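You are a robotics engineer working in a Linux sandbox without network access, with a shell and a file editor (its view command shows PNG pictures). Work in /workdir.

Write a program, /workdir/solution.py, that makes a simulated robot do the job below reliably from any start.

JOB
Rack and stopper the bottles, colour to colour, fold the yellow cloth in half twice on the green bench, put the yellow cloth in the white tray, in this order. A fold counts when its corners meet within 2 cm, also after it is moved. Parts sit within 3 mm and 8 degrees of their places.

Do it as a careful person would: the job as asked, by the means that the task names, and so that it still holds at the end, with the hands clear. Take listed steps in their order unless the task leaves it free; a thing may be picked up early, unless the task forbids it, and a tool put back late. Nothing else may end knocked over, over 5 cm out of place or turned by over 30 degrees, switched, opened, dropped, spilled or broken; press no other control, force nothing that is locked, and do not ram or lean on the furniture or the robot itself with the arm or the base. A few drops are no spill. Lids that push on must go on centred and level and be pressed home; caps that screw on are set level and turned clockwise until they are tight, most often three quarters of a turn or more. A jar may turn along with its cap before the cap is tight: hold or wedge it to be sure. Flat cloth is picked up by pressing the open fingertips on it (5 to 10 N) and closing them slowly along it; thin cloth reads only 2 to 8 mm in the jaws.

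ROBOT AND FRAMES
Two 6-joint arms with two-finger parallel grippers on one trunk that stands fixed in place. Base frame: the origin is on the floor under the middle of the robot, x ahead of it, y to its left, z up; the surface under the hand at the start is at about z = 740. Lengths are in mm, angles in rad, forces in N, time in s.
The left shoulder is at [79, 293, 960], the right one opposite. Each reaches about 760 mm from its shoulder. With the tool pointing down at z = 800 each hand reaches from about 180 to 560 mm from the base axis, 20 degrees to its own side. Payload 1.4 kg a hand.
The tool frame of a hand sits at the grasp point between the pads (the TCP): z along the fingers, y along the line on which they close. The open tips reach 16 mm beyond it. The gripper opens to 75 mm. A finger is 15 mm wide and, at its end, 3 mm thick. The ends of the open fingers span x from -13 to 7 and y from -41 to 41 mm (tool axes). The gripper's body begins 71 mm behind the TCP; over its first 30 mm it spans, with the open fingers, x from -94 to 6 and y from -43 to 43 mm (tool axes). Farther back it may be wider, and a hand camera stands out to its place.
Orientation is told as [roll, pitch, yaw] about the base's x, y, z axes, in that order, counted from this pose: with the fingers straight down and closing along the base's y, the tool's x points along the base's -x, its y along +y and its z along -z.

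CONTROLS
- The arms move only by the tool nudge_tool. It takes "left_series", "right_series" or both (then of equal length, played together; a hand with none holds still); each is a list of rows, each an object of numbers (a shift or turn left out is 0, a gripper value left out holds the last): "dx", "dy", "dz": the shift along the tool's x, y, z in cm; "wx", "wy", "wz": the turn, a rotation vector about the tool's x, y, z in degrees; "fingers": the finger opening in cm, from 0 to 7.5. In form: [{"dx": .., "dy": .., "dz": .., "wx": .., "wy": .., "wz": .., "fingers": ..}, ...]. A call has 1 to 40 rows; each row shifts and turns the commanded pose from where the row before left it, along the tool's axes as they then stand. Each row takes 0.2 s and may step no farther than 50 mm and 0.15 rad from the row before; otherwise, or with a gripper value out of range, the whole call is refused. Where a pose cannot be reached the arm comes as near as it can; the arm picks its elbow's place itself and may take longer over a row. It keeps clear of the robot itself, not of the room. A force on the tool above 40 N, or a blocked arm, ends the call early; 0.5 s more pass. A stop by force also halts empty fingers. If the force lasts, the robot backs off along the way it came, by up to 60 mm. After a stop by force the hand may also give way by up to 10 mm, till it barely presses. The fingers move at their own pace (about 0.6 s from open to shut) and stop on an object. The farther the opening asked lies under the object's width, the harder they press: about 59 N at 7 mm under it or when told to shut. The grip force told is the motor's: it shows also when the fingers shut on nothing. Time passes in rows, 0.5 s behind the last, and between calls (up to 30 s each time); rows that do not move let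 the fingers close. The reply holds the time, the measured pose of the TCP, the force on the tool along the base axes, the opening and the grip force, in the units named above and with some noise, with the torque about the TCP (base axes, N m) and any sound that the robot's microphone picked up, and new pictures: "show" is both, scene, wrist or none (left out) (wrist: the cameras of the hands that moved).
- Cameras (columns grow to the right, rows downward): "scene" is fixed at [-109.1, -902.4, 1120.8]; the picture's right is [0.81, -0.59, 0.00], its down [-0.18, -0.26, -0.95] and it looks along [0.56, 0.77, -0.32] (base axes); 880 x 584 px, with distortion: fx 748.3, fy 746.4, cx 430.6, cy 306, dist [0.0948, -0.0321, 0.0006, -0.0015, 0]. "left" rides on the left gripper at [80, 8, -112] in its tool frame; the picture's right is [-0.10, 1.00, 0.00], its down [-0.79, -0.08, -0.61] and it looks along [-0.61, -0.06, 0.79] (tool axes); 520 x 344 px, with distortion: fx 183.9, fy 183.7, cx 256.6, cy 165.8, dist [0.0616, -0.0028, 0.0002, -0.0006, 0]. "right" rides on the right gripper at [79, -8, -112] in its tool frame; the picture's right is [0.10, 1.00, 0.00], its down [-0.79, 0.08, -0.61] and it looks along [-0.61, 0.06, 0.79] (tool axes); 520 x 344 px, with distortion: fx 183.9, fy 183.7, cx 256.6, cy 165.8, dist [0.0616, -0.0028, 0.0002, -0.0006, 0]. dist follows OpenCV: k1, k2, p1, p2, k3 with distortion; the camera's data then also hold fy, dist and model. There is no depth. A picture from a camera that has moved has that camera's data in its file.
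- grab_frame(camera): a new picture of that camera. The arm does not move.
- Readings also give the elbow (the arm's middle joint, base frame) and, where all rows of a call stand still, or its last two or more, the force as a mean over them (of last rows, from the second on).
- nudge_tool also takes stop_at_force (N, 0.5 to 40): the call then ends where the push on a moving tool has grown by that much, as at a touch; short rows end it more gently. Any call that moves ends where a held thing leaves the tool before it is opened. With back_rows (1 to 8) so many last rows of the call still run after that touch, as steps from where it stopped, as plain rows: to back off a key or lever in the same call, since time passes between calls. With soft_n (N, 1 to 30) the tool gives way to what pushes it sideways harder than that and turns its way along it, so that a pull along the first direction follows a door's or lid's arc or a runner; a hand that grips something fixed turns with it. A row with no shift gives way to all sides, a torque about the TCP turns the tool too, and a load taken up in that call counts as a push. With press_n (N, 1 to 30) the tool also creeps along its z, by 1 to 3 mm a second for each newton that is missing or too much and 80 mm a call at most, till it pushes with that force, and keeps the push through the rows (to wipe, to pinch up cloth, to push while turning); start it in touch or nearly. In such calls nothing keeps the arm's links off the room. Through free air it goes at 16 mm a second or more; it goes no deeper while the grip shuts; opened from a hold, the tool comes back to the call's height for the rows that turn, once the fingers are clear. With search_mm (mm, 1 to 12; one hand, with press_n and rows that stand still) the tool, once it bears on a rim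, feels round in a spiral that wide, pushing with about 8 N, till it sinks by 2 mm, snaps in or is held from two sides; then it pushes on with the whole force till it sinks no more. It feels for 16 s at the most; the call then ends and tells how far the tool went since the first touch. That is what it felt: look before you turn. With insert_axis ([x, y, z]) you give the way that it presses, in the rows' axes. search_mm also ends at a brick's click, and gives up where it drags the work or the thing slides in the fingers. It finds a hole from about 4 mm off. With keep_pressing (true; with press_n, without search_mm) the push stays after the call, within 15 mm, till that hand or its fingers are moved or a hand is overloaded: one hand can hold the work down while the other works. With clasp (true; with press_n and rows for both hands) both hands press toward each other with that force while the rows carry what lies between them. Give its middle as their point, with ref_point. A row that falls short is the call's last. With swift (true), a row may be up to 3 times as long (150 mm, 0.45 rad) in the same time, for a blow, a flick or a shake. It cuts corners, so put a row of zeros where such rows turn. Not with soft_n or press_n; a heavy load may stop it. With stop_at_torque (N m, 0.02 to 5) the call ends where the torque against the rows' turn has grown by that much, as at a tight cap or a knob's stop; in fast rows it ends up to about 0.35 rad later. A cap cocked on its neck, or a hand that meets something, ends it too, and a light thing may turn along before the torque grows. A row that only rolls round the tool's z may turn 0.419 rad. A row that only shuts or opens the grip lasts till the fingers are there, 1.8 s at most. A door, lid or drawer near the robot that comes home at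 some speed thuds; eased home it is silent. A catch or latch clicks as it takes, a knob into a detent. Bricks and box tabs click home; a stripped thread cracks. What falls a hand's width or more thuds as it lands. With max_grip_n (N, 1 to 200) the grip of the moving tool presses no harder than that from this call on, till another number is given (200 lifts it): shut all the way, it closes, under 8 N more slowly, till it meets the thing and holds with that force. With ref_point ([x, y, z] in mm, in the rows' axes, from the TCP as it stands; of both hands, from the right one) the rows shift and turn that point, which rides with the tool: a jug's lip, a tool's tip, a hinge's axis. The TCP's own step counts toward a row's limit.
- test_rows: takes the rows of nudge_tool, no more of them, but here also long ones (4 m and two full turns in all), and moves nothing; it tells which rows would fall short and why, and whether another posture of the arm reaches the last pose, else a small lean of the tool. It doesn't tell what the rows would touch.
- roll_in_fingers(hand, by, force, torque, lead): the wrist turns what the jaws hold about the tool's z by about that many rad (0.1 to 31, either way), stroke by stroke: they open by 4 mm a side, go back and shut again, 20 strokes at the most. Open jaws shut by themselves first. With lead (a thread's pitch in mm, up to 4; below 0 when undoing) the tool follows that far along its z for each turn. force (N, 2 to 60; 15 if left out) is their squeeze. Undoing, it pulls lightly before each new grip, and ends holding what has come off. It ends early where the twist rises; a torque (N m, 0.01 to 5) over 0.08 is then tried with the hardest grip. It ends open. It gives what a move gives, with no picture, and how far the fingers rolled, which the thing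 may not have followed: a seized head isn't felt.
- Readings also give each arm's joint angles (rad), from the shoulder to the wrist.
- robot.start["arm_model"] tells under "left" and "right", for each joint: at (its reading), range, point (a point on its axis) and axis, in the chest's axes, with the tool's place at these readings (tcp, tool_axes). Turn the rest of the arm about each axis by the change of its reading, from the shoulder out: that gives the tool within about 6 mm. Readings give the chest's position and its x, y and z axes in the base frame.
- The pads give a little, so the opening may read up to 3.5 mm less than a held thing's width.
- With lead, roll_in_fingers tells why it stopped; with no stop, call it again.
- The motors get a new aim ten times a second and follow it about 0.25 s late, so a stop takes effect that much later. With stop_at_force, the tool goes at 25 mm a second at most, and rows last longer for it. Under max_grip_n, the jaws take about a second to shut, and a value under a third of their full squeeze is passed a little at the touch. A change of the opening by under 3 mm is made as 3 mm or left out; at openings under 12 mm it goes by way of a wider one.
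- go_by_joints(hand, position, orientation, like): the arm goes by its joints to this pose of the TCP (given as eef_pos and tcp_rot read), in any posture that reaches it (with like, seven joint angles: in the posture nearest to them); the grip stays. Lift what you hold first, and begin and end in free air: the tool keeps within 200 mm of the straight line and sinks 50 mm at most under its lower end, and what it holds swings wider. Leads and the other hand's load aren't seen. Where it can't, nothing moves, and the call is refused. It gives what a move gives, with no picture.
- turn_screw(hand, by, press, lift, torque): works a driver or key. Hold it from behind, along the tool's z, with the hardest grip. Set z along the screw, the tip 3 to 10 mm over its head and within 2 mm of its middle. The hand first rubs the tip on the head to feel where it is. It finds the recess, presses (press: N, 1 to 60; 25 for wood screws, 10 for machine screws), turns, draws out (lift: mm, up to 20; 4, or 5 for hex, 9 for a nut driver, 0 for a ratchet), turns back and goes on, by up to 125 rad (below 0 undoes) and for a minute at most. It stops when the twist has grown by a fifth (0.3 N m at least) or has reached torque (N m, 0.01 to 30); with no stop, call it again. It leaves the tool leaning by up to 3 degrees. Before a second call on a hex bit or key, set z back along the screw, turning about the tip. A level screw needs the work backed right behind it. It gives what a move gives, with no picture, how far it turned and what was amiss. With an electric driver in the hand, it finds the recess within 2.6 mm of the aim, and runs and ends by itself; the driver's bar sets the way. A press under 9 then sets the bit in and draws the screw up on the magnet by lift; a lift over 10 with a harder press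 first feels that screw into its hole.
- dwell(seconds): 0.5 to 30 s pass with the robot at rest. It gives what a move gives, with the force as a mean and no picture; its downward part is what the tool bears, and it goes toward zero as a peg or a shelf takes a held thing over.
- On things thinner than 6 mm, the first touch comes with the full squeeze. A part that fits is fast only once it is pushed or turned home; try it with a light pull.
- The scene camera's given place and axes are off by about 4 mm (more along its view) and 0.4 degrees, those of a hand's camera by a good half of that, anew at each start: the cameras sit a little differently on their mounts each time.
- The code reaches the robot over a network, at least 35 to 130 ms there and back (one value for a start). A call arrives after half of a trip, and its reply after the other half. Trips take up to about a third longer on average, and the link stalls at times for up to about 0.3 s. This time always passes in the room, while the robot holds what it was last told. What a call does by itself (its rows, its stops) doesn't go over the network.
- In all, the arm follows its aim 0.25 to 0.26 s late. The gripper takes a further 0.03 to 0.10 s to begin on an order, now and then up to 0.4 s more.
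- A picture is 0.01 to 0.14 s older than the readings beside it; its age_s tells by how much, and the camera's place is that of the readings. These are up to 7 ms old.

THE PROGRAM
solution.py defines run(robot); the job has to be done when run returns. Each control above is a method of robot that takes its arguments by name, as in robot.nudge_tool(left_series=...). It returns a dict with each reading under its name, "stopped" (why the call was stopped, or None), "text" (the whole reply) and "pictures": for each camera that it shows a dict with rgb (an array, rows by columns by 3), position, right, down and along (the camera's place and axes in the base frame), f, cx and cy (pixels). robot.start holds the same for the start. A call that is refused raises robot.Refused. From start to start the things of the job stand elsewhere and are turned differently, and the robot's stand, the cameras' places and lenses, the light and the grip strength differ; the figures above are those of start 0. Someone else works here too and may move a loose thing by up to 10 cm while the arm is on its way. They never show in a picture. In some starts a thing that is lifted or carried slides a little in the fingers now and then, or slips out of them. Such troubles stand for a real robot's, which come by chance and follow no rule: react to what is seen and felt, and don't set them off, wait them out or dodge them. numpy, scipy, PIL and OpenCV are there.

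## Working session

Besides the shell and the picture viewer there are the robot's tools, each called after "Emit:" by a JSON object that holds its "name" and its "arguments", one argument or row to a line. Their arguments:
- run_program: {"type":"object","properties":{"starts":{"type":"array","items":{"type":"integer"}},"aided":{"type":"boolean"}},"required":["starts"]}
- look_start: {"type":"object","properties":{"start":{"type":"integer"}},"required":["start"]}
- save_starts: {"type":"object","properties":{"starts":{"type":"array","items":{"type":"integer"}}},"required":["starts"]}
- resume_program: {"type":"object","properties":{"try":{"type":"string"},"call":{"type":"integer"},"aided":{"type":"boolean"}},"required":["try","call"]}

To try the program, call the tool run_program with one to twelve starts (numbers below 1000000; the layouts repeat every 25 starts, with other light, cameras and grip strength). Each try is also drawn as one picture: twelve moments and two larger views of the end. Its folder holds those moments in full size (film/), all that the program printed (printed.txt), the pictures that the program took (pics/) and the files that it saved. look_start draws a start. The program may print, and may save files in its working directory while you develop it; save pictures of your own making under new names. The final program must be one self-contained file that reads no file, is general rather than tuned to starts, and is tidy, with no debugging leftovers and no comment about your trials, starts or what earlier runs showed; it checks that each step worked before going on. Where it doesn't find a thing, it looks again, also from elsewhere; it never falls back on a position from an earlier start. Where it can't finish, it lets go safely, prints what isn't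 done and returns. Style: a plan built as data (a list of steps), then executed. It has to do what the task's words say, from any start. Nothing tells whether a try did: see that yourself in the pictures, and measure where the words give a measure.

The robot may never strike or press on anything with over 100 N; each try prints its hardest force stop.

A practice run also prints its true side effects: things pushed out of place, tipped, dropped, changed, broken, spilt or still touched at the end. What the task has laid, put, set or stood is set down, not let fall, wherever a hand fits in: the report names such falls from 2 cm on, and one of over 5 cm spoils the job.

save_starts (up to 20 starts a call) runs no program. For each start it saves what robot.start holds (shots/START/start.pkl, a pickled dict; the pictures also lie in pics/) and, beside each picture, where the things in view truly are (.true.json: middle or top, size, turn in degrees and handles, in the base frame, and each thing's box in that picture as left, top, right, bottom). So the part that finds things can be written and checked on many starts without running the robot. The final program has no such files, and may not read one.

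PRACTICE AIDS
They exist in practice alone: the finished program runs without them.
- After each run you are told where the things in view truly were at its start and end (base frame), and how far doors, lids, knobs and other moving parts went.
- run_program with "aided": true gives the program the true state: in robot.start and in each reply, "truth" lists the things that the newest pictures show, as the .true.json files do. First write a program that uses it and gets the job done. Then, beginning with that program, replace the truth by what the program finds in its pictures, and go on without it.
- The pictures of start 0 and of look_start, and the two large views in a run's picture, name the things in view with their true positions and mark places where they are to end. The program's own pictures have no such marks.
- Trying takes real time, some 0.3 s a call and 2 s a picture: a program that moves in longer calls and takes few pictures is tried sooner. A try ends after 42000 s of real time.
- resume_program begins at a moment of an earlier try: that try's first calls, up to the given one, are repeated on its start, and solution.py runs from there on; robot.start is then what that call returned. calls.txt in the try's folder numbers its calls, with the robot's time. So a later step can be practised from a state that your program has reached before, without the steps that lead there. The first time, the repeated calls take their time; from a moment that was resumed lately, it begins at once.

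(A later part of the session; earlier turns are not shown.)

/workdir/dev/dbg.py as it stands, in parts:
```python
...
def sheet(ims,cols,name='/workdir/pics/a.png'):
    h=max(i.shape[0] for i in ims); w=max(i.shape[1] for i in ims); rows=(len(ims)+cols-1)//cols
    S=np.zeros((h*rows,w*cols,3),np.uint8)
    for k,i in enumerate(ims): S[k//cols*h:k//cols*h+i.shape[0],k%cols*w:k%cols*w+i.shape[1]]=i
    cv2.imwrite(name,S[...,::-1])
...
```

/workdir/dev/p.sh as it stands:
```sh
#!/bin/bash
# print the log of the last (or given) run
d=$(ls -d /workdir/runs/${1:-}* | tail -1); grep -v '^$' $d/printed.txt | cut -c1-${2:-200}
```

```bash
cd /workdir/dev; cat m5_bottles.py hooks.py x_cloth.py e3.py
```

```text
# ---------------------------------------------------------------- bottles and stoppers

CAMERA_PLACE, CAMERA_RADIUS = np.array([80.0, 0.0, -112.0]), 24.0
PAD = np.array([0.0, 0.0, 9.0])


def survey(cell, wanted):
    """Look over the bench from one place after another until the wanted things are found."""
    arm, world = cell.left, cell.world
    stations = [(400, 260), (460, 200), (460, 340), (390, 400), (390, 120), (470, 130), (330, 200), (430, 30)]
    cell.rise(arm, BENCH + 170)
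    for thing in wanted:
        thing.sightings = 0
    for x, y in stations:
        cell.move(arm, pose([x, y, BENCH + 185], aim(22, arm.heading_to([x, y]))), fingers=75)
        cell.look(arm)
        if all(thing.sightings >= 2 for thing in wanted):
            return
    if not all(thing.known for thing in wanted):
        raise Trouble("cannot find the " + ", ".join(thing.name for thing in wanted if not thing.known))


def clearance(world, tool, width, spared):
    """How far the camera, its stalk and the fingers stay from the standing things."""
    balls = [(CAMERA_PLACE, CAMERA_RADIUS), ((45, 0, -112), 12), ((10, 0, -100), 12)]
    for side in (-1, 1):
        balls += [((0, side * (width / 2 + 2), 10), 6), ((-8, side * (width / 2 + 4), -12), 12),
                  ((-8, side * (width / 2 + 10), -42), 15), ((-35, side * (width / 2 + 5), -45), 15)]
    centres, radii = apply(tool, [ball[0] for ball in balls]), np.array([ball[1] for ball in balls])
    least = 100.0
    for thing in world.things.values():
        if thing.known and not thing.held and thing not in spared:
            for radius, top in thing.SOLIDS[thing.kind]:
                across = np.linalg.norm((centres - thing.foot)[:, :2], axis=1) - radius
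                above = centres[:, 2] - thing.foot[2] - top
                least = min(least, np.min(np.hypot(np.maximum(across, 0), np.maximum(above, 0)) - radii))
    return least


def best_hold(cell, arm, thing, height, opening):
    """Tool axes to take a standing thing at this height: in reach, clear of the rest, and steep."""
    spot, choices = thing.foot + UP * height, []
    for swing in (0, -15, 15, -30, 30, -45, 45, -60, 60):
        for tilt in range(5, 50, 5):
            axes = aim(tilt, arm.heading_to(spot) + swing)
            tool = pose(spot - axes @ PAD, axes)
            free = clearance(cell.world, tool, opening, [thing])
            cost = tilt + 0.2 * abs(swing) + 3 * max(0, 14 - free)
            choices.append((cost, tool))
    for _, tool in sorted(choices, key=lambda choice: choice[0]):
        if min(arm.room(tool), arm.room(shifted(tool, UP * 75))) > 12:
            return tool[:3, :3]
    raise Trouble(f"the {thing.name} is out of reach")


HOLDS = {"bottle": dict(height=29.0, opening=66.0, width=2 * BOTTLE_RADIUS, force=25),
         "stopper": dict(height=23.0, opening=40.0, width=2 * HEAD_RADIUS, force=25)}


def pick(cell, thing):
    """Take a standing bottle or stopper between the pads."""
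    arm, world, hold = cell.left, cell.world, HOLDS[thing.kind]

    def grasp(rise=0.0):
        return pose(thing.foot + UP * (hold["height"] + rise) - axes @ PAD, axes)

    for _ in range(5):
        axes, aimed = best_hold(cell, arm, thing, hold["height"], hold["opening"]), thing.foot
        cell.rise(arm, BENCH + 140)
        back = unit(axes[:, 0] * [1, 1, 0]) * 25
        cell.move(arm, shifted(grasp(), back + UP * (BENCH + 140 - grasp()[2, 3])), fingers=hold["opening"])
        cell.look(arm)
        if not thing.seen:
            survey(cell, [thing])
        elif np.linalg.norm(thing.foot - aimed) < 8:
            aimed = thing.foot
            cell.move(arm, grasp(55 if thing.kind == "bottle" else 35), step=20)
            cell.look(arm)
            if thing.seen and np.linalg.norm(thing.foot - aimed) < 4:
                break
    else:
        raise Trouble(f"cannot get over the {thing.name}")
    cell.move(arm, grasp(8), grasp(2), step=12)
    cell.look(arm)
    cell.settle(arm, grasp(), PAD)
    cell.grip([arm], 0, rows=5, max_grip_n=hold["force"])
    if abs(arm.width - hold["width"] + 1) > 4:
        raise Trouble(f"the fingers read {arm.width:.0f} mm on the {thing.name}")
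    frame = inverse(arm.pose) @ thing.frame
    frame[1, 3] -= apply(frame, UP * hold["height"])[1]
    arm.load, thing.held = Load(thing, frame), True
    cell.look(arm)


def holding(arm):
    return arm.load is not None and abs(arm.width - HOLDS[arm.load.thing.kind]["width"] + 1) < 4


def upright_at(arm, foot, heading):
    """The tool's pose that puts the held thing upright with its foot here."""
    axis = arm.load.frame[:3, 2]
    axes = aim(np.degrees(np.arctan2(-axis[0], -axis[2])), heading)
    axes = turn(np.cross(axes @ axis, UP)) @ axes
    return pose(foot - axes @ arm.load.frame[:3, 3], axes)


def held_foot(arm):
    return apply(arm.pose, arm.load.frame[:3, 3])


def mouth_of(seat):
    return seat.foot + UP * (RING_TOP if seat.kind == "ring" else BOTTLE_TOP)


def line_up(cell, arm, seat, heading, above, tolerance):
    """Bring the held thing over the mouth of its seat, by sight."""
    for _ in range(4):
        cell.look(arm)
        if not holding(arm):
            raise Trouble(f"the {arm.load.thing.name} slipped out")
        miss = mouth_of(seat) + UP * above - held_foot(arm)
        if np.linalg.norm(miss * [1, 1, 0.3]) < tolerance:
            return
        goal = upright_at(arm, mouth_of(seat) + UP * above, heading)
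        if np.linalg.norm(miss) > 4:
            cell.move(arm, goal, step=8)
        cell.settle(arm, goal, arm.load.frame[:3, 3], 0.7 * tolerance)


def seat(cell, thing, place):
    """Carry the held thing to its ring or bottle and lower it in."""
    arm = cell.left
    depth = RING_TOP - RING_FLOOR if thing.kind == "bottle" else HEAD_LOW
    heading = arm.heading_to(place.foot)
    carry = BENCH + (58 if thing.kind == "bottle" else 112)
    cell.move(arm, shifted(arm.pose, UP * 16), step=6)
    cell.move(arm, shifted(arm.pose, UP * (carry - held_foot(arm)[2])), step=20)
    over = np.r_[place.foot[:2], carry]
    cell.move(arm, upright_at(arm, over + unit((thing.foot - over) * [1, 0, 0]) * 55, heading),
              upright_at(arm, over, heading), step=22)
    line_up(cell, arm, place, heading, carry - mouth_of(place)[2], 3)
    for _ in range(5):
        line_up(cell, arm, place, heading, 5, 0.8)
        cell.move(arm, shifted(arm.pose, UP * (mouth_of(place)[2] - 7 - held_foot(arm)[2])), step=3, free=False)
        if held_foot(arm)[2] < mouth_of(place)[2] - 3.5:
            break
        cell.look(arm)
        cell.move(arm, shifted(arm.pose, UP * 6), step=4)
    else:
        raise Trouble(f"the {thing.name} does not go in")
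    cell.move(arm, shifted(arm.pose, UP * (mouth_of(place)[2] - depth - 10 - held_foot(arm)[2])), step=4, free=False)
    cell.look(arm)
    cell.move(arm, arm.pose, free=False)
    cell.grip([arm], HOLDS[thing.kind]["width"] + 16, rows=3)
    arm.load, thing.held, thing.seat, place.guest = None, False, place, thing
    cell.world.put(thing, mouth_of(place) - UP * depth, 1.0, 0.3)
    cell.move(arm, shifted(arm.pose, UP * 10), step=5)
    cell.look(arm)
    cell.rise(arm, BENCH + 150, step=20)


# ---- development only
import pickle, time, copy, sys, traceback, json
np.set_printoptions(suppress=True, linewidth=220, precision=1)
LOG = []; T0 = time.time()
def _caller():
    f = sys._getframe(2); names = []
    while f and len(names) < 5:
        n = f.f_code.co_name
        if n not in ('send', 'glide', '_send', '<listcomp>', 'run', 'main', '_observe') and not n.startswith('_'): names.append('%s:%d' % (n, f.f_lineno) if names else n)
        if n == 'run': break
        f = f.f_back
    return '<'.join(names[:3])
TRUE = {}; VERBOSE = [True]
def truth_list(r):
    t = r.get('truth') or []
    if isinstance(t, dict): t = [x for v in t.values() for x in (v if isinstance(v, list) else [v])]
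    return [x for x in t if isinstance(x, dict) and 'name' in x]
def true_corners():
    t = TRUE['cloth']; return np.array(t['own_corners'], float)
def snap(cell, *arms):
    cell.send({arm: [{}] for arm in arms}, show='both'); freeze(cell)
_send0 = Cell.send
NCALL = [0]
def _send(self, rows, **o):
    NCALL[0] += 1
    try: ok = _send0(self, rows, **o)
    except Trouble:
        print('#%d TROUBLE' % NCALL[0], [a.pose[:3, 3] for a in rows], [l for l in self.reply['text'].split('\n') if 'reach' in l]); raise
    r = self.reply
    s = '#%d %.0fs %s' % (NCALL[0], r['time'], _caller())
    for a in rows:
        z = a.pose[:3, 2]
        s += ' %s%s t%.0f w%.1f F%s' % (a.side[0].upper(), a.pose[:3, 3], np.degrees(np.arccos(-z[2])), a.width, a.force.round())
        if a.load: s += ' foot%s' % held_foot(a)
    if r['stopped']: s += ' STOPPED ' + str(r['stopped'])
    extra = [l for l in r['text'].split('\n') if not l.startswith(('left_', 'right_', 'time', 'chest', 'left joints', 'right joints'))]
    print(s, ' | '.join(extra)[:300])
    for t in truth_list(r):
        if t['name'] == 'yellow cloth':
            TRUE['cloth'] = t
            key = 'own_corners'
            line_ = '   CLOTH %s %s' % (np.array(t[key]).round().astype(int).tolist(), {k: v for k, v in t.items() if k not in (key, 'name', 'box', 'boxes', 'seen in')} if VERBOSE[0] else '')
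            if line_ != TRUE.get('last'): print(line_[:600])
            TRUE['last'] = line_; VERBOSE[0] = False; break
    LOG.append(('send', NCALL[0], {k: v for k, v in r.items() if k != 'pictures'}, {a.side: (a.pose, a.command) for a in self.arms.values()}, r.get('pictures', {}) if o.get('show') == 'both' else {}))
    freeze(self)
    return ok
Cell.send = _send
_observe0 = World.observe
def _plain(o):
    return dict(state=o.state.copy(), cover=o.cover.copy(), mounted=[a.side for a in o.mounted], last={a.side: v for a, v in o.last.items()},
        things={n: {k: (v.name if isinstance(v, Thing) else copy.deepcopy(v)) for k, v in vars(t).items() if k != 'place'} for n, t in o.things.items()},
        arms={s: dict(q=a.q, read=a.read, width=a.width, load=a.load and (a.load.thing.name, a.load.frame.copy(), a.load.cover.copy())) for s, a in o.arms.items()})
def _observe(self, arm, picture, *a, **k):
    LOG.append(('look', NCALL[0], arm.side, picture, _plain(self), a))
    before = arm.pose; v = _observe0(self, arm, picture, *a, **k); g = gap(before, arm.pose)
    print('   seen', ''.join('X' if t.seen else '.' for t in self.things.values()), 'corr', g[:3], np.degrees(g[3:]),
          ('load %s%s %s ax %s' % (arm.load.seen, ' SLID' * arm.load.slid, arm.load.frame[:3, 3], np.degrees((arm.pose @ arm.load.frame)[:2, 2]))) if arm.load else '')
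    return v
World.observe = _observe
FROZEN = {}
def freeze(cell):
    d = _plain(cell.world)
    d['armvars'] = {s: copy.deepcopy({k: v for k, v in vars(a).items() if k not in ('error', 'load')}) for s, a in cell.arms.items()}
    d['true'] = dict(TRUE); d['n'] = NCALL[0]
    FROZEN[NCALL[0]] = d
def thaw(robot):
    import base64, zlib
    p, start = pickle.loads(zlib.decompress(base64.b64decode(SNAPSHOT)))
    class R0: pass
    r0 = R0(); r0.start = start; cell = Cell(r0); cell.robot = robot; cell.reply = robot.start; W = cell.world; arms = cell.arms
    W.state[:] = p['state']; W.cover = p['cover'].copy(); W.mounted = {arms[s] for s in p['mounted']}; W.last = {arms[s]: v for s, v in p['last'].items()}
    for n, d in p['things'].items():
        for k, v in d.items(): setattr(W[n], k, W[v] if k in ('seat', 'guest') and v else v)
    for s, a in arms.items():
        vars(a).update(p['armvars'][s]); d = p['arms'][s]
        if d['load']: a.load = Load(W[d['load'][0]], d['load'][1].copy()); a.load.cover = d['load'][2].copy()
    TRUE.update(p['true']); NCALL[0] = p['n']; LOG[0] = ('start', 0, start)
    return cell
for _name in ('glide', 'grip', 'look', 'settle'):
    def _wrap(f):
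        def _g(self, *a, **k):
            freeze(self); r = f(self, *a, **k); freeze(self); return r
        return _g
    setattr(Cell, _name, _wrap(getattr(Cell, _name)))
def run(robot):
    LOG.append(('start', 0, robot.start))
    try: main(robot)
    except Exception: traceback.print_exc(file=sys.stdout)
    finally:
        pickle.dump(LOG, open('log.pkl', 'wb')); pickle.dump(FROZEN, open('frozen.pkl', 'wb')); print('real time %.0f' % (time.time() - T0))
        print('\n' * 3000)
TIP = np.array([5, 0, 16.0]); TILT = [10]
def tip_pose(xy, h, heading, tilt=None):
    tilt = TILT[0] if tilt is None else tilt
    axes = aim(tilt, heading); return pose(np.r_[xy[:2], BENCH + h] - axes @ TIP, axes)
def tips(arms): print('tips', [apply(a.pose, TIP) for a in arms])
def press(cell, spots, force, opening, h=2):
    cell.move_both({a: tip_pose(xy, 40, hd) for a, (xy, hd) in spots.items()}, fingers=opening)
    cell.move_both({a: tip_pose(xy, h + 8, hd) for a, (xy, hd) in spots.items()}, step=10)
    cell.move_both({a: tip_pose(xy, h - 1, hd) for a, (xy, hd) in spots.items()}, step=4, free=False)
    for a in spots: a.push_wanted = force
    cell.send({a: a.rows_to([a.q] * 4, [a.lead] * 4) for a in spots}); tips(spots)
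def unpress(cell, arms, h):
    for a in arms: a.push_wanted = 0
    cell.send({a: a.rows_to([a.q] * 3, [a.lead] * 3) for a in arms})
    cell.move_both({a: shifted(a.pose, UP * h) for a in arms}, step=10)
def shut_slowly(cell, arms, a, pace=3.3, dwell=1, **o):
    ws = list(np.linspace(a, 12, int(np.floor(abs(a - 12) / pace)) + 1)[1:]) + [6, 0]
    rows = [r for w in ws for r in [{'fingers': float(w) / 10, 'dz': 0.001}] + [{'dz': -0.001 / dwell}] * dwell]
    cell.send({arm: rows + [{}] * 2 for arm in arms}, **o)
def pinch(cell, spots, opening=42, force=6, h=2):
    press(cell, spots, force, opening, h)
    shut_slowly(cell, spots, opening, max_grip_n=200, show='both')
    tips(spots)
def spread():
    C = true_corners(); return 'corners %s far %.0f' % (C.astype(int).tolist(), max(np.linalg.norm(a - b) for a in C for b in C))
def edges_(C): return 'R %.0f L %.0f' % (np.linalg.norm(C[1] - C[0]), np.linalg.norm(C[2] - C[3]))
def lay(cell, arms, way, length, h_end=8, base=0):
    """from hanging at height length+15"""
    paths = {}
    for a in arms:
        p0 = a.pose; z0 = apply(p0, TIP)[2] - BENCH - base
        p1 = shifted(p0, way * 35 + UP * (length - 10 - z0)); p2 = shifted(p1, way * 1.05 * (length - 10 - h_end) + UP * (h_end - length + 10))
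        paths[a] = line(p0, p1, rows=6) + line(p1, p2, rows=22)
    cell.glide(paths)
def calibrate(cell):
    W = cell.world; L, R = cell.left, cell.right
    cell.park(L, R)
    survey(cell, [t for t in W.things.values() if t.kind != 'tray'])
    yc = W['blue ring'].place[1] - 320
    ALL = ('ring', 'bottle', 'stopper', 'tray')
    cell.move(L, pose([230, 440, BENCH + 200], aim(10, 20)))
    for x, y, z, t, h in [(420, yc - 330, 220, 10, 0), (480, yc - 260, 170, 15, -40), (400, yc - 380, 150, 0, 40), (360, yc + 20, 200, 20, 45)]:
        cell.move(R, pose([x, y, BENCH + z], aim(t, h))); cell.look(R, ALL); print(W['white tray'].place)
    cell.park(L, R)
def mism():
    C = true_corners(); return 'pairs R %s L %s' % (C[1] - C[0], C[2] - C[3])
def via(cell, arms, pts, step=10, show=None):
    """pts: (x shift vector, tip height) relative to the present xy"""
    paths = {}
    for a in arms:
        p = a.pose; p0 = p; z0 = apply(p0, TIP)[2] - BENCH; paths[a] = []; last = np.array([0, 0, z0])
        for d, h in pts:
            now = np.r_[d, h]; n = max(2, int(np.ceil(np.linalg.norm(now - last) / step)))
            paths[a] += [shifted(p0, last + (now - last) * (k + 1) / n - [0, 0, z0]) for k in range(n)]; last = now
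    cell.glide(paths, **({'show': show} if show else {})); freeze(cell)
def trace(cell, arm, pts, step=9, show='both'):
    """pts: (x, y, h, axes) of the tip"""
    path = [arm.pose @ pose(TIP)]
    for x, y, h, axes in pts:
        a, b = path[-1], pose([x, y, BENCH + h], axes); g = gap(a, b)
        n = max(2, int(np.ceil(max(np.linalg.norm(g[:3]), 200 * np.linalg.norm(g[3:])) / step)))
        path += [shifted(a, g[:3] * (k + 1) / n, g[3:] * (k + 1) / n) for k in range(n)]
    cell.glide({arm: [p @ pose(-TIP) for p in path[1:]]}, **({'show': show} if show else {}))
def rolled(tilt, heading, roll):
    """roll > 0: fingers point to the left of the heading"""
    return turn(UP * np.radians(heading)) @ turn([np.radians(roll), 0, 0]) @ aim(tilt, 0)
def scoop(cell, arm, foot, heading, roll=35, opening=36, h=2.0, tilt=10, rise=2):
    """lower finger (right of heading) under the nose"""
    ax = rolled(tilt, heading, roll); inward = turn(UP * np.radians(heading)) @ [0, 1, 0]
    def at(w, back=0, up=0): return pose(np.r_[foot, BENCH + h + up] - back * inward - ax @ (TIP + [0, -w / 2, 0]), ax)
    cell.move(arm, at(opening, 22, 50), fingers=opening)
    cell.move(arm, at(opening, 22, 6), step=10)
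    cell.move(arm, at(opening, 20, 0), at(opening), step=4, free=False); snap(cell, arm)
    print('lower tip', apply(arm.pose, TIP + [0, -arm.width / 2, 0]))
    ws = list(np.linspace(opening, 12, int((opening - 12) / 3.3) + 1)[1:]) + [6, 0]
    postures, leads = arm.plan([at(w, 0, rise * (1 - w / opening)) for w in ws for _ in (0, 1)])
    rows = arm.rows_to(postures, leads); arm.lead = leads[-1]
    for k, w in enumerate(ws): rows[2 * k]['fingers'] = float(w) / 10
    cell.send({arm: rows + [{}] * 2}, show='both'); tips([arm])
def unpinch(cell, arms, to=60, force=5):
    for a in arms: a.push_wanted = 0
    cell.send({a: a.rows_to([a.q] * 3, [a.lead] * 3) for a in arms})
    cell.grip(arms, 6, rows=1)
    rows = {}
    for a in arms:
        a.push_wanted = force; rows[a] = a.rows_to([a.q] * 3, [a.lead] * 3)
        rows[a] += [r for w in np.arange(13, to + 1, 4) for r in ({'fingers': float(w) / 10, 'dz': 0.001}, {'dz': -0.001})]
    cell.send(rows, show='both')
def trace2(cell, pts, step=10, show='both'):
    """pts: (x, h, roll outward) for both hands, y and tilt kept"""
    paths = {}
    for a in (cell.left, cell.right):
        p0 = a.pose @ pose(TIP); r0 = np.degrees(np.arctan2(p0[0, 2], -p0[2, 2])); path = [p0]; last = np.array([p0[0, 3], p0[2, 3] - BENCH, r0]); n0 = None
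        paths[a] = (p0, last)
    mean = np.mean([v[1] for v in paths.values()], 0); seq = []; cur = mean
    for p in pts:
        p = np.array(p, float); n = max(2, int(np.ceil(np.linalg.norm((p - cur) * [1, 1, 3]) / step))); seq += [cur + (p - cur) * (k + 1) / n for k in range(n)]; cur = p
    cell.glide({a: [shifted(p0, [s[0] - mean[0], 0, s[1] - last[1]], [0, -np.radians(s[2] - last[2]), 0]) @ pose(-TIP) for s in seq] for a, (p0, last) in paths.items()}, **({'show': show} if show else {}))
def main(robot):
    cell = Cell(robot); W = cell.world
    cell.park(cell.left, cell.right)
    survey(cell, [t for t in W.things.values() if t.kind != 'tray'])
    for kind, to in (('bottle', 'ring'), ('stopper', 'bottle')):
        for c in COLOURS:
            print('=====', c, kind, W[c + ' ' + kind].place, W[c + ' ' + to].place)
            pick(cell, W[c + ' ' + kind]); seat(cell, W[c + ' ' + kind], W[c + ' ' + to])
```

```bash
cd /workdir/dev; for f in e8.py e9.py e10.py e11.py e12.py e13.py e14.py dbg.py sh.py raw.py two.py ed.py; do echo "#### $f"; cat $f; done
```

```text
#### e8.py
def main(robot):
    cell = thaw(robot); W = cell.world; L, R = cell.left, cell.right; A = [L, R]
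    inset = 20; TILT[0] = PAR['tilt']
    C = C0 = true_corners()
    ml, mr = (C[3] + C[2])[:2] / 2, (C[0] + C[1])[:2] / 2; u = unit(ml - mr); b = bearing(u)
    spots = {L: (ml - inset * u + [PAR['l'], 0], b - 180), R: (mr + inset * u + [PAR['r'], 0], b)}
    cell.move_both({a: tip_pose(xy, 60, hd) for a, (xy, hd) in spots.items()}, fingers=42)
    pinch(cell, spots, PAR['opening'], PAR['force']); print('RESULT pinched', PAR, edges_(true_corners()), 'moved', (true_corners() - C0)[[0, 1, 3, 2], 0], L.width, R.width)
    unpress(cell, spots, 30); snap(cell, L, R)
    via(cell, A, [([-30, 0], 110), ([-90, 0], 160), ([-220, 0], 160)], 16, 'both'); print('RESULT hang', mism())
    via(cell, A, [([20, 0], 135), ([190, 0], 10)], 12, 'both'); print('RESULT laid', mism())
#### e9.py
def main(robot):
    cell = thaw(robot); W = cell.world; L, R = cell.left, cell.right; A = [L, R]
    inset = 20
    C = C0 = true_corners()
    ml, mr = (C[3] + C[2])[:2] / 2, (C[0] + C[1])[:2] / 2; u = unit(ml - mr); b = bearing(u)
    spots = {L: (ml - inset * u, b - 180), R: (mr + inset * u, b)}
    cell.move_both({a: tip_pose(xy, 60, hd) for a, (xy, hd) in spots.items()}, fingers=42)
    pinch(cell, spots); print('RESULT pinched', edges_(true_corners()), 'moved', (true_corners() - C0)[[0, 1, 3, 2], 0], L.width, R.width)
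    unpress(cell, spots, 30); snap(cell, L, R)
    via(cell, A, [([-30, 0], 110), ([-90, 0], 160), ([-220, 0], 160)], 14, 'both'); print('RESULT hang', mism())
    via(cell, A, [([20, 0], 135), ([190, 0], 10)], 9, 'both'); print('RESULT laid', mism())
    cell.grip(A, 24); snap(cell, L, R); print('RESULT released', mism())
    cell.move_both({a: shifted(a.pose, UP * 100) for a in A}, step=12); snap(cell, L, R); print('RESULT left', mism())
    cell.park(L); C = true_corners()
    hem = C.mean(0)[:2]; mid = hem + [73, 0]
    spots = {R: (mid, 0)}
    cell.move(R, tip_pose(mid, 150, 0), fingers=42); snap(cell, R)
    pinch(cell, spots); print('RESULT pinched 2', true_corners() - C, R.width)
    unpress(cell, spots, 30); snap(cell, R)
    via(cell, [R], [([0, 0], 110)], 10, 'both'); print('RESULT half', spread())
    via(cell, [R], [([0, 0], 185), ([0, 80], 185)], 10, 'both'); print('RESULT hang 2', spread())
    via(cell, [R], [([0, -20], 155), ([0, -220], 12)], 9, 'both'); print('RESULT laid 2', spread())
    cell.grip([R], 30); snap(cell, R)
    cell.move(R, shifted(R.pose, UP * 120), step=12); snap(cell, R); print('RESULT left 2', spread())
#### e10.py
def main(robot):
    cell = thaw(robot); W = cell.world; L, R = cell.left, cell.right
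    ax = rolled(10, 0, 25); print(ax[:, 2])
    trace(cell, R, [(410, 50, 185, ax), (400, 90, 185, ax)]); print('RESULT hang 2', spread())
    trace(cell, R, [(400, 70, 150, ax), (400, 0, 100, ax)]); print('RESULT', spread())
    trace(cell, R, [(400, -70, 52, ax)]); print('RESULT', spread())
    trace(cell, R, [(400, -130, 12, ax)]); print('RESULT laid 2', spread())
    cell.grip([R], 24); snap(cell, R); print('RESULT', spread())
    cell.move(R, shifted(R.pose, UP * 120), step=12); snap(cell, R); print('RESULT left 2', spread())
#### e11.py
def main(robot):
    cell = thaw(robot); W = cell.world; L, R = cell.left, cell.right
    scoop(cell, R, [398.5, -131], -12.5); print('RESULT pinched', spread(), R.width)
    cell.move(R, shifted(R.pose, UP * 30), step=8); snap(cell, R); print('RESULT', spread())
    ax = rolled(10, 0, 35)
    trace(cell, R, [(440, -150, 80, ax)]); print('RESULT', spread())
    trace(cell, R, [(520, -230, 80, ax)]); print('RESULT', spread())
    trace(cell, R, [(520, -300, 60, ax)]); print('RESULT', spread())
    trace(cell, R, [(510, -360, 20, rolled(10, 0, 15))]); print('RESULT laid', spread())
    cell.grip([R], 26); snap(cell, R); print('RESULT', spread())
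    cell.move(R, shifted(R.pose, UP * 120), step=12); snap(cell, R); print('RESULT left', spread())
#### e12.py
def main(robot):
    cell = thaw(robot); W = cell.world; L, R = cell.left, cell.right; A = [L, R]
    unpinch(cell, A); print('RESULT', edges_(true_corners()), spread())
    unpress(cell, A, 50); snap(cell, L, R); print('RESULT', edges_(true_corners()), spread())
#### e13.py
def arrive(cell, arm, goal, point, tries=4, run_up=10, least=0.4, shares=(0, 0.3, 0.6, 0.85, 1)):
    q = arm.joints_for(goal)[0]
    way = q - arm.joints_for(shifted(goal, UP * run_up), q)[0]
    ahead = (way >= 0).astype(int); J = np.arange(6)
    way = (2 * ahead - 1) * np.maximum(abs(way), np.radians(least))
    out = []
    for _ in range(tries):
        postures = [(arm.q + q - way) / 2, q - way, q - way] + [q - way * (1 - s) for s in shares]
        leads = [arm.lag[1 - ahead, J]] * 3 + [arm.lag[ahead, J]] * len(shares)
        arm.lead = leads[-1]
        cell.send({arm: arm.rows_to(postures, leads)})
        miss = q - arm.q; arm.lag[ahead, J] += miss; arm.lag[1 - ahead, J] += 0.5 * miss
        out.append('%s %s' % (apply(arm.pose, point) - apply(goal, point), (np.degrees(miss) * 100).round().astype(int)))
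    cell.send({arm: [{}] * 2}); out.append('rest %s' % (apply(arm.pose, point) - apply(goal, point)))
    print('RESULT', np.degrees(way), '\nRESULT   ' + '\nRESULT   '.join(out))
def main(robot):
    cell = thaw(robot); W = cell.world; L, R = cell.left, cell.right
    for arm, xy, hd, t, o in [(L, [513, 188], -90, 10, {}), (L, [480, 150], 0, 25, dict(least=0.8)), (L, [400, 100], -30, 15, dict(shares=(0, .2, .4, .6, .75, .87, .95, 1))),
                              (L, [560, 180], -10, 30, dict(least=0.25, run_up=5))]:
        g = tip_pose(xy, 20, hd, t); cell.move(arm, shifted(g, UP * 40)); cell.move(arm, shifted(g, UP * 10), step=10)
        arrive(cell, arm, g, TIP, **o)
#### e14.py
def main(robot):
    cell = thaw(robot); L, R = cell.left, cell.right; A = [L, R]
    for name, pts in [('1.7', [(480, 135, 20), (400, 88, 15), (290, 10, 0)]), ('1.3', [(480, 135, 20), (410, 80, 15), (320, 10, 0)]), ('skim', [(490, 132, 20), (440, 122, 20), (380, 90, 15), (290, 10, 0)])]:
        trace2(cell, [(min(500, L.pose[0, 3] + 20), 160, 20), (505, 160, 20)], 16); print('RESULT hang', name, mism(), true_corners()[:, 2])
        for p in pts:
            trace2(cell, [p]); print('RESULT   ', p, mism(), true_corners()[:, 2])
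    cell.grip(A, 24); cell.move_both({a: shifted(a.pose, UP * 100) for a in A}, step=12); snap(cell, L, R); print('RESULT left', mism(), TRUE['cloth'])
#### dbg.py
import sys,pickle,glob,os,time,json
sys.path.insert(0,'/workdir/dev')
for f in sorted(glob.glob('/workdir/dev/m[0-9]_*.py')): exec(compile(open(f).read(),f,'exec'))
np.set_printoptions(suppress=True,linewidth=200,precision=2)
def overlay(world,view,Z=2,extra=()):
    I=cv2.resize(np.clip(view.rgb,0,255).astype(np.uint8),None,fx=Z,fy=Z,interpolation=cv2.INTER_CUBIC)
    px=lambda q:tuple(np.clip((q+.5)*Z-.5,-9999,9999).round().astype(int))
    cs,_=cv2.findContours(cv2.resize(view.hidden,None,fx=Z,fy=Z,interpolation=cv2.INTER_NEAREST),cv2.RETR_LIST,cv2.CHAIN_APPROX_NONE); cv2.drawContours(I,cs,-1,(0,200,200),1)
    for t in world.things.values():
        if t.known and not t.held:
            P,_=world.outline(view,t)
            for q in view.project(P): cv2.circle(I,px(q),1,(0,255,0) if t.seen else (255,0,255),-1)
    for a in world.arms.values():
        if a.load:
            P,_=world.outline(view,a.load.thing,a.pose@a.load.frame)
            for q in view.project(P): cv2.circle(I,px(q),1,(255,255,0),-1)
    for P in extra:
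        for q in view.project(P): cv2.circle(I,px(q),2,(255,0,0),-1)
    return I
def sheet(ims,cols,name='/workdir/pics/a.png'):
    h=max(i.shape[0] for i in ims); w=max(i.shape[1] for i in ims); rows=(len(ims)+cols-1)//cols
    S=np.zeros((h*rows,w*cols,3),np.uint8)
    for k,i in enumerate(ims): S[k//cols*h:k//cols*h+i.shape[0],k%cols*w:k%cols*w+i.shape[1]]=i
    cv2.imwrite(name,S[...,::-1])
def truthmap(tr):
    T={t['name']:t for t in tr}; out={}
    for i,c in enumerate(['black','blue','red']):
        if 'bottle rack' in T: out[c+' ring']=np.array(T['bottle rack']['centre'][:2])+[5,(i-1)*72]
        if c+' density bottle' in T: out[c+' bottle']=np.array(T[c+' density bottle']['centre'][:2])
        if c+' stopper' in T: out[c+' stopper']=np.array(T[c+' stopper']['centre'][:2])
    if 'cloth tray' in T: out['white tray']=np.array(T['cloth tray']['top'][:2])
    return out
def lastrun(): return sorted(glob.glob('/workdir/runs/*'))[-1]
def restore(L,e):
    """world as it was before look entry e"""
    arms={s:Arm(s,L[0][2]) for s in SIDES}; W=World(arms); p=e[4]
    W.state[:]=p['state']; W.cover=p['cover'].copy(); W.mounted={arms[s] for s in p['mounted']}; W.last={arms[s]:v for s,v in p['last'].items()}
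    for n,d in p['things'].items():
        for k,v in d.items(): setattr(W[n],k,W[v] if k in('seat','guest') and v else v)
    for s,d in p['arms'].items():
        a=arms[s]; a.q,a.read,a.width=d['q'],d['read'],d['width']
        if d['load']: a.load=Load(W[d['load'][0]],d['load'][1].copy()); a.load.cover=d['load'][2].copy()
    return W
def show(run,calls,cols=2,Z=1.25,crop=None):
    L=pickle.load(open(run+'/log.pkl','rb')); ims=[]
    for e in L:
        if e[0]=='look' and e[1] in calls:
            W=restore(L,e); v=W.observe(W.arms[e[2]],e[3],*e[5]); I=overlay(W,v,Z)
            if crop: I=np.ascontiguousarray(I[int(crop[1]*Z):int(crop[3]*Z),int(crop[0]*Z):int(crop[2]*Z)])
            cv2.putText(I,str(e[1]),(4,18),0,.6,(255,255,0),2); ims.append(I)
    sheet(ims,cols)
#### sh.py
from dbg import *
import argparse
p=argparse.ArgumentParser(); p.add_argument('calls',type=int,nargs='+'); p.add_argument('-r'); p.add_argument('-z',type=float,default=1.25); p.add_argument('-c',type=int,default=2); p.add_argument('-k',type=int,nargs=4)
a=p.parse_args(); show(glob.glob('/workdir/runs/%s*'%a.r)[0] if a.r else lastrun(),a.calls,a.c,a.z,a.k)
#### raw.py
from dbg import *
import argparse
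p=argparse.ArgumentParser(); p.add_argument('calls',type=int,nargs='+'); p.add_argument('-r'); p.add_argument('-z',type=float,default=1); p.add_argument('-c',type=int,default=3); p.add_argument('-k',type=int,nargs=4); p.add_argument('-m',default='left')
a=p.parse_args(); run=glob.glob('/workdir/runs/%s*'%a.r)[0] if a.r else lastrun()
L=pickle.load(open(run+'/log.pkl','rb')); ims=[]
for n in a.calls:
  for m in a.m.split(','):
    for e in L:
        pic=e[4].get(m) if e[0]=='send' else e[3] if e[0]=='look' and e[2]==m else None
        if e[1]==n and pic is not None:
            I=np.array(pic['rgb'])
            if a.k: I=I[a.k[1]:a.k[3],a.k[0]:a.k[2]]
            I=cv2.resize(I,None,fx=a.z,fy=a.z,interpolation=cv2.INTER_CUBIC); cv2.putText(I,'%d %s'%(n,m[0]),(4,18),0,.6,(255,0,0),2); ims.append(I); break
sheet(ims,a.c)
#### two.py
"""two.py run 'wrist calls' cam 'scene calls' [crop]"""
from dbg import *
run=glob.glob('/workdir/runs/%s*'%sys.argv[1])[0]; L=pickle.load(open(run+'/log.pkl','rb'))
def get(n,m):
    for e in L:
        pic=e[4].get(m) if e[0]=='send' else e[3] if e[0]=='look' and e[2]==m else None
        if e[1]==n and pic is not None: return np.array(pic['rgb'])
ims=[]; k=[int(v) for v in sys.argv[4].split()] if len(sys.argv)>4 else [0,0,880,584]
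for n in map(int,sys.argv[2].split()):
    for m in sys.argv[3].split(','):
        I=get(n,m)
        if I is None: continue
        if m=='scene': I=cv2.resize(I[k[1]:k[3],k[0]:k[2]],(520,344),interpolation=cv2.INTER_AREA)
        I=np.ascontiguousarray(I); cv2.putText(I,'%d %s'%(n,m[0]),(4,18),0,.6,(255,0,0),2); ims.append(cv2.resize(I,None,fx=.75,fy=.75,interpolation=cv2.INTER_AREA))
sheet(ims,4)
#### ed.py
def sub(f,a,b,n=1):
    s=open(f).read(); assert s.count(a)>=1,(f,a); open(f,'w').write(s.replace(a,b) if n==0 else s.replace(a,b,n))
def between(f,a,b,new):
    s=open(f).read(); i=s.index(a); j=s.index(b,i+1) if b else len(s); open(f,'w').write(s[:i]+new+s[j:])
```

View /workdir/start0/pics/000_scene.png

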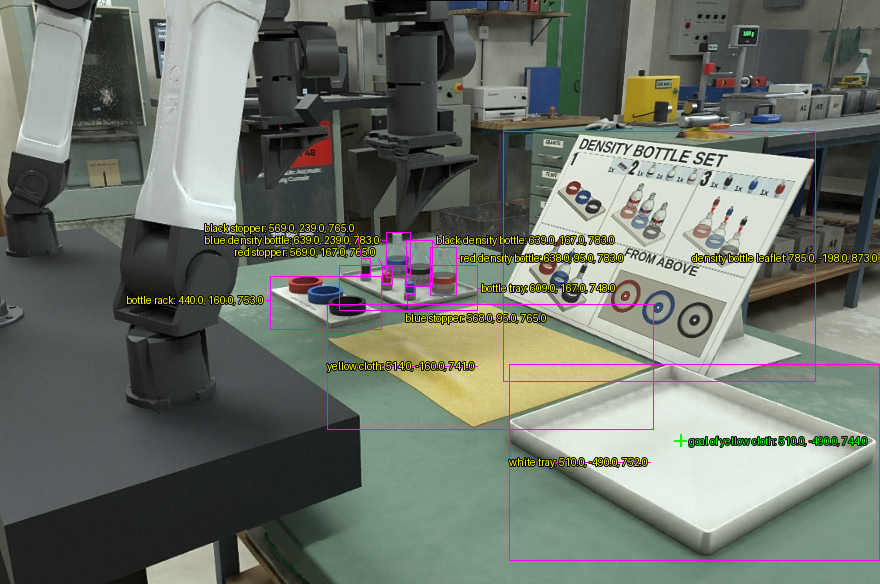

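```bash
cd /workdir/dev; ls ../runs; ./p.sh 020 170 | head -60; ./p.sh 021 170 | head -90
```

```text
002_start5
003_start5
004_start5
005_start5
006_start5
007_start5
008_start5
009_start5
010_start5
011_start5
012_start5
013_start5
014_start5
015_start5
016_start5
017_start5
018_start5
019_start5
020_start5
021_start5
022_start5
023_start5
024_start5
025_start5
026_start5
027_start5
028_start5
#19 44s move_both L[514.1 185.2 819.7] t10 w42.0 F[-3.  1. -1.] R[ 516.4 -104.2  818.2] t10 w42.0 F[-6. -2.  1.] 
   CLOTH [[367, -126, 741], [664, -129, 742], [662, 210, 741], [364, 206, 746]] {'centre': [514.0, 40.0, 741.0], 'corners': [[662.0, 210.0, 741.0], [364.0, 206.0, 746.0],
#20 45s move_both<press:1134<pinch:1148 L[511.9 185.5 798.7] t10 w42.0 F[ 1. -0.  2.] R[ 515.3 -105.5  795. ] t10 w42.0 F[-2. -1.  2.] 
   CLOTH [[367, -126, 741], [664, -129, 742], [662, 210, 741], [364, 206, 746]] 
#21 47s move_both<press:1135<pinch:1148 L[511.1 186.5 765.2] t10 w42.0 F[-5.  2.  1.] R[ 513.5 -106.1  765. ] t10 w42.0 F[-2.  0.  1.] 
#22 48s move_both<press:1136<pinch:1148 L[512.5 186.7 761.2] t10 w42.0 F[-4.  1.  4.] R[ 514.2 -105.7  758.8] t10 w42.0 F[0. 0. 3.] 
   CLOTH [[367, -126, 741], [664, -129, 742], [662, 209, 741], [365, 206, 746]] 
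#23 50s press<pinch:1148 L[512.2 187.  759.9] t10 w42.0 F[-2.  0.  8.] R[ 513.4 -105.6  757.3] t10 w42.0 F[-4. -3.  8.] 
   CLOTH [[367, -126, 741], [664, -129, 742], [662, 209, 741], [364, 206, 746]] 
tips [array([512. , 189.1, 743.2]), array([ 513.3, -107.8,  740.7])]
#24 58s shut_slowly<pinch:1149 L[513.1 186.6 760. ] t10 w2.0 F[-1.  0.  7.] R[ 514.8 -105.9  757.3] t10 w2.0 F[ 0. -0.  8.] 
   CLOTH [[382, -128, 741], [645, -130, 742], [646, 209, 741], [383, 210, 746]] 
tips [array([512.9, 188.7, 743.4]), array([ 514.7, -108.1,  740.7])]
RESULT pinched R 263 L 263 moved [ 15. -19.  19. -16.] 2.0 2.0
#25 59s unpress L[513.9 186.8 761.8] t10 w2.0 F[-7.  1.  2.] R[ 515.1 -105.6  758.5] t10 w2.0 F[-3. -1.  4.] 
#26 61s move_both<unpress:1142 L[512.9 186.4 787.7] t10 w2.0 F[ 1.  1. -1.] R[ 515.2 -105.8  786.3] t10 w2.0 F[ 0.  0. -2.] 
   CLOTH [[385, -128, 741], [641, -130, 742], [641, 209, 741], [385, 210, 746]] 
#27 62s snap L[513.  186.3 787.7] t10 w2.0 F[-0. -0. -2.] R[ 515.2 -105.8  786.3] t10 w2.0 F[ 1.  0. -2.] 
   CLOTH [[385, -127, 741], [641, -130, 742], [641, 209, 741], [385, 210, 746]] 
#28 67s via L[293.4 186.1 918.9] t10 w2.0 F[ 4. -2.  1.] R[ 295.4 -104.9  916.4] t10 w2.0 F[ 6.  3. -0.] 
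   CLOTH [[281, -128, 763], [293, -129, 762], [283, 208, 765], [266, 207, 769]] 
RESULT hang pairs R [12. -1. -1.] L [17.  1. -4.]
#29 73s via L[483.  184.  767.6] t10 w2.0 F[-6.  0.  2.] R[ 486.6 -105.1  768.7] t10 w2.0 F[-6. -2.  1.] 
   CLOTH [[352, -129, 743], [359, -132, 741], [354, 207, 741], [352, 208, 747]] 
RESULT laid pairs R [ 7. -3. -2.] L [ 2. -1. -6.]
#30 75s grip L[483.2 183.9 767.7] t10 w24.1 F[-4.  1.  1.] R[ 486.7 -104.5  769.3] t10 w24.1 F[0. 0. 0.] 
   CLOTH [[352, -129, 743], [358, -132, 741], [353, 207, 741], [351, 208, 747]] 
#31 76s snap L[483.2 184.  767.6] t10 w24.1 F[-4.  0.  1.] R[ 486.7 -104.5  769.3] t10 w24.1 F[ 0. -1.  1.] 
RESULT released pairs R [ 6. -3. -2.] L [ 2. -1. -6.]
#32 79s move_both L[482.4 182.9 863.7] t10 w24.1 F[ 1.  0. -2.] R[ 487.5 -104.6  869.7] t10 w24.1 F[-2. -1. -3.] 
   CLOTH [[352, -129, 743], [358, -132, 741], [353, 207, 741], [350, 208, 747]] 
#33 80s snap L[482.4 182.9 864.1] t10 w24.1 F[ 1. -0. -2.] R[ 487.7 -104.5  869.9] t10 w24.1 F[-1. -0. -2.] 
RESULT left pairs R [ 6. -3. -2.] L [ 3. -1. -6.]
#34 81s move<rise:872<park:832 L[482.7 182.5 908.4] t10 w24.1 F[ 0.  0. -2.] 
#35 85s move_both<park:833 L[308.9 315.1 941.7] t15 w74.8 F[ 5. -0.  3.] 
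#36 90s move R[428.   38.9 905.8] t10 w42.2 F[-6. -6. -1.] 
#37 91s snap R[428.  39. 906.] t10 w42.2 F[-2. -3. -1.] 
#38 92s move_both<press:1134<pinch:1148 R[426.7  38.2 792.4] t10 w42.2 F[3. 4. 1.] 
#39 94s move_both<press:1135<pinch:1148 R[428.6  38.2 764.3] t10 w42.2 F[-1.  1.  2.] 
#40 95s move_both<press:1136<pinch:1148 R[428.1  38.4 761.1] t10 w42.0 F[2. 2. 5.] 
#41 97s press<pinch:1148 R[427.5  37.9 759.9] t10 w42.0 F[2. 1. 9.] 
tips [array([425.3,  37.9, 743.3])]
#42 104s shut_slowly<pinch:1149 R[427.4  39.1 759.8] t10 w3.2 F[-1. -1.  9.] 
   CLOTH [[363, -115, 743], [371, -118, 741], [361, 195, 741], [359, 196, 747]] 
tips [array([425.2,  39.1, 743.2])]
RESULT pinched 2 [[ 11.  14.   0.]
 [ 13.  14.   0.]
 [  8. -12.   0.]
 [  9. -12.   0.]] 3.2
#43 105s unpress R[428.   39.6 761.2] t9 w3.2 F[ 0. -1.  4.] 
#44 106s move_both<unpress:1142 R[429.1  39.6 791.7] t9 w3.2 F[ 2.  1. -2.] 
   CLOTH [[365, -109, 743], [372, -112, 741], [363, 189, 741], [361, 190, 747]] 
#45 107s snap R[429.2  39.6 791.7] t9 w3.2 F[ 1.  1. -1.] 
#46 110s via R[429.7  40.6 868. ] t9 w3.2 F[-4. -4. -2.] 
   CLOTH [[373, -43, 743], [381, -46, 741], [388, 132, 741], [386, 134, 746]] 
RESULT half corners [[373, -43, 743], [381, -46, 741], [388, 132, 741], [386, 134, 746]] far 180
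Traceback (most recent call last):
  File "solution.py", line 1123, in run
    try: main(robot)
         ~~~~^^^^^^^
[ 0.2  0.4 -0.9]
#47 113s trace R[401.8  81.4 936. ] t26 w3.2 F[-7. -7. -2.] 
   CLOTH [[364, 87, 750], [372, 100, 750], [370, 123, 757], [373, 130, 757]] {'centre': [414.0, 93.0, 848.0], 'corners': [[339.0, 122.0, 870.0], [331.0, 76.0, 879.0], [48
RESULT hang 2 corners [[364, 87, 750], [372, 100, 750], [370, 123, 757], [373, 130, 757]] far 44
#48 116s trace R[401.   -8.3 853.3] t26 w3.2 F[ 4.  3. -0.] 
   CLOTH [[357, 84, 741], [371, 103, 741], [370, 110, 742], [368, 114, 748]] 
RESULT corners [[357, 84, 741], [371, 103, 741], [370, 110, 742], [368, 114, 748]] far 33
#49 119s trace R[401.8 -76.8 806.3] t27 w3.2 F[-0.  0.  1.] 
   CLOTH [[357, 61, 741], [370, 75, 741], [368, 81, 742], [367, 85, 747]] 
RESULT corners [[357, 61, 741], [370, 75, 741], [368, 81, 742], [367, 85, 747]] far 27
#50 121s trace R[ 402.3 -135.7  768.1] t27 w3.2 F[-1.  1.  2.] 
   CLOTH [[351, 24, 741], [362, 35, 743], [358, 33, 744], [357, 37, 750]] 
RESULT laid 2 corners [[351, 24, 741], [362, 35, 743], [358, 33, 744], [357, 37, 750]] far 17
#51 127s grip R[ 401.8 -136.8  767.3] t27 w24.3 F[-0.  0.  2.] 
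   CLOTH [[351, 25, 741], [362, 36, 743], [358, 34, 744], [357, 37, 750]] 
#52 128s snap R[ 401.7 -136.6  767.3] t27 w24.3 F[0. 0. 2.] 
RESULT corners [[351, 25, 741], [362, 36, 743], [358, 34, 744], [357, 37, 750]] far 16
#53 132s move R[ 402.1 -136.7  888.2] t28 w24.3 F[-2.  0. -3.] 
#54 132s snap R[ 402.1 -136.3  888.5] t28 w24.3 F[ 0.  0. -2.] 
RESULT left 2 corners [[351, 25, 741], [362, 36, 743], [358, 34, 744], [357, 37, 750]] far 16
real time 194
```

```bash
cd /workdir/dev; python3 - <<'E'
from dbg import *
def get(run,n,m):
    L=pickle.load(open(glob.glob('/workdir/runs/%s*'%run)[0]+'/log.pkl','rb'))
    for e in L:
        pic=e[4].get(m) if e[0]=='send' else e[3] if e[0]=='look' and e[2]==m else None
        if e[1]==n and pic is not None: return np.array(pic['rgb'])
ims=[]
for run,n,m in [('020',24,'left'),('020',24,'right'),('020',27,'left'),('020',33,'left'),('020',33,'right'),('020',37,'right'),('020',42,'right'),('021',52,'right'),('021',54,'right')]:
    I=np.ascontiguousarray(get(run,n,m)); cv2.putText(I,'%s %d %s'%(run,n,m[0]),(4,18),0,.6,(255,0,0),2); ims.append(I)
sheet(ims,3)
E
```

```text
(no output)
```

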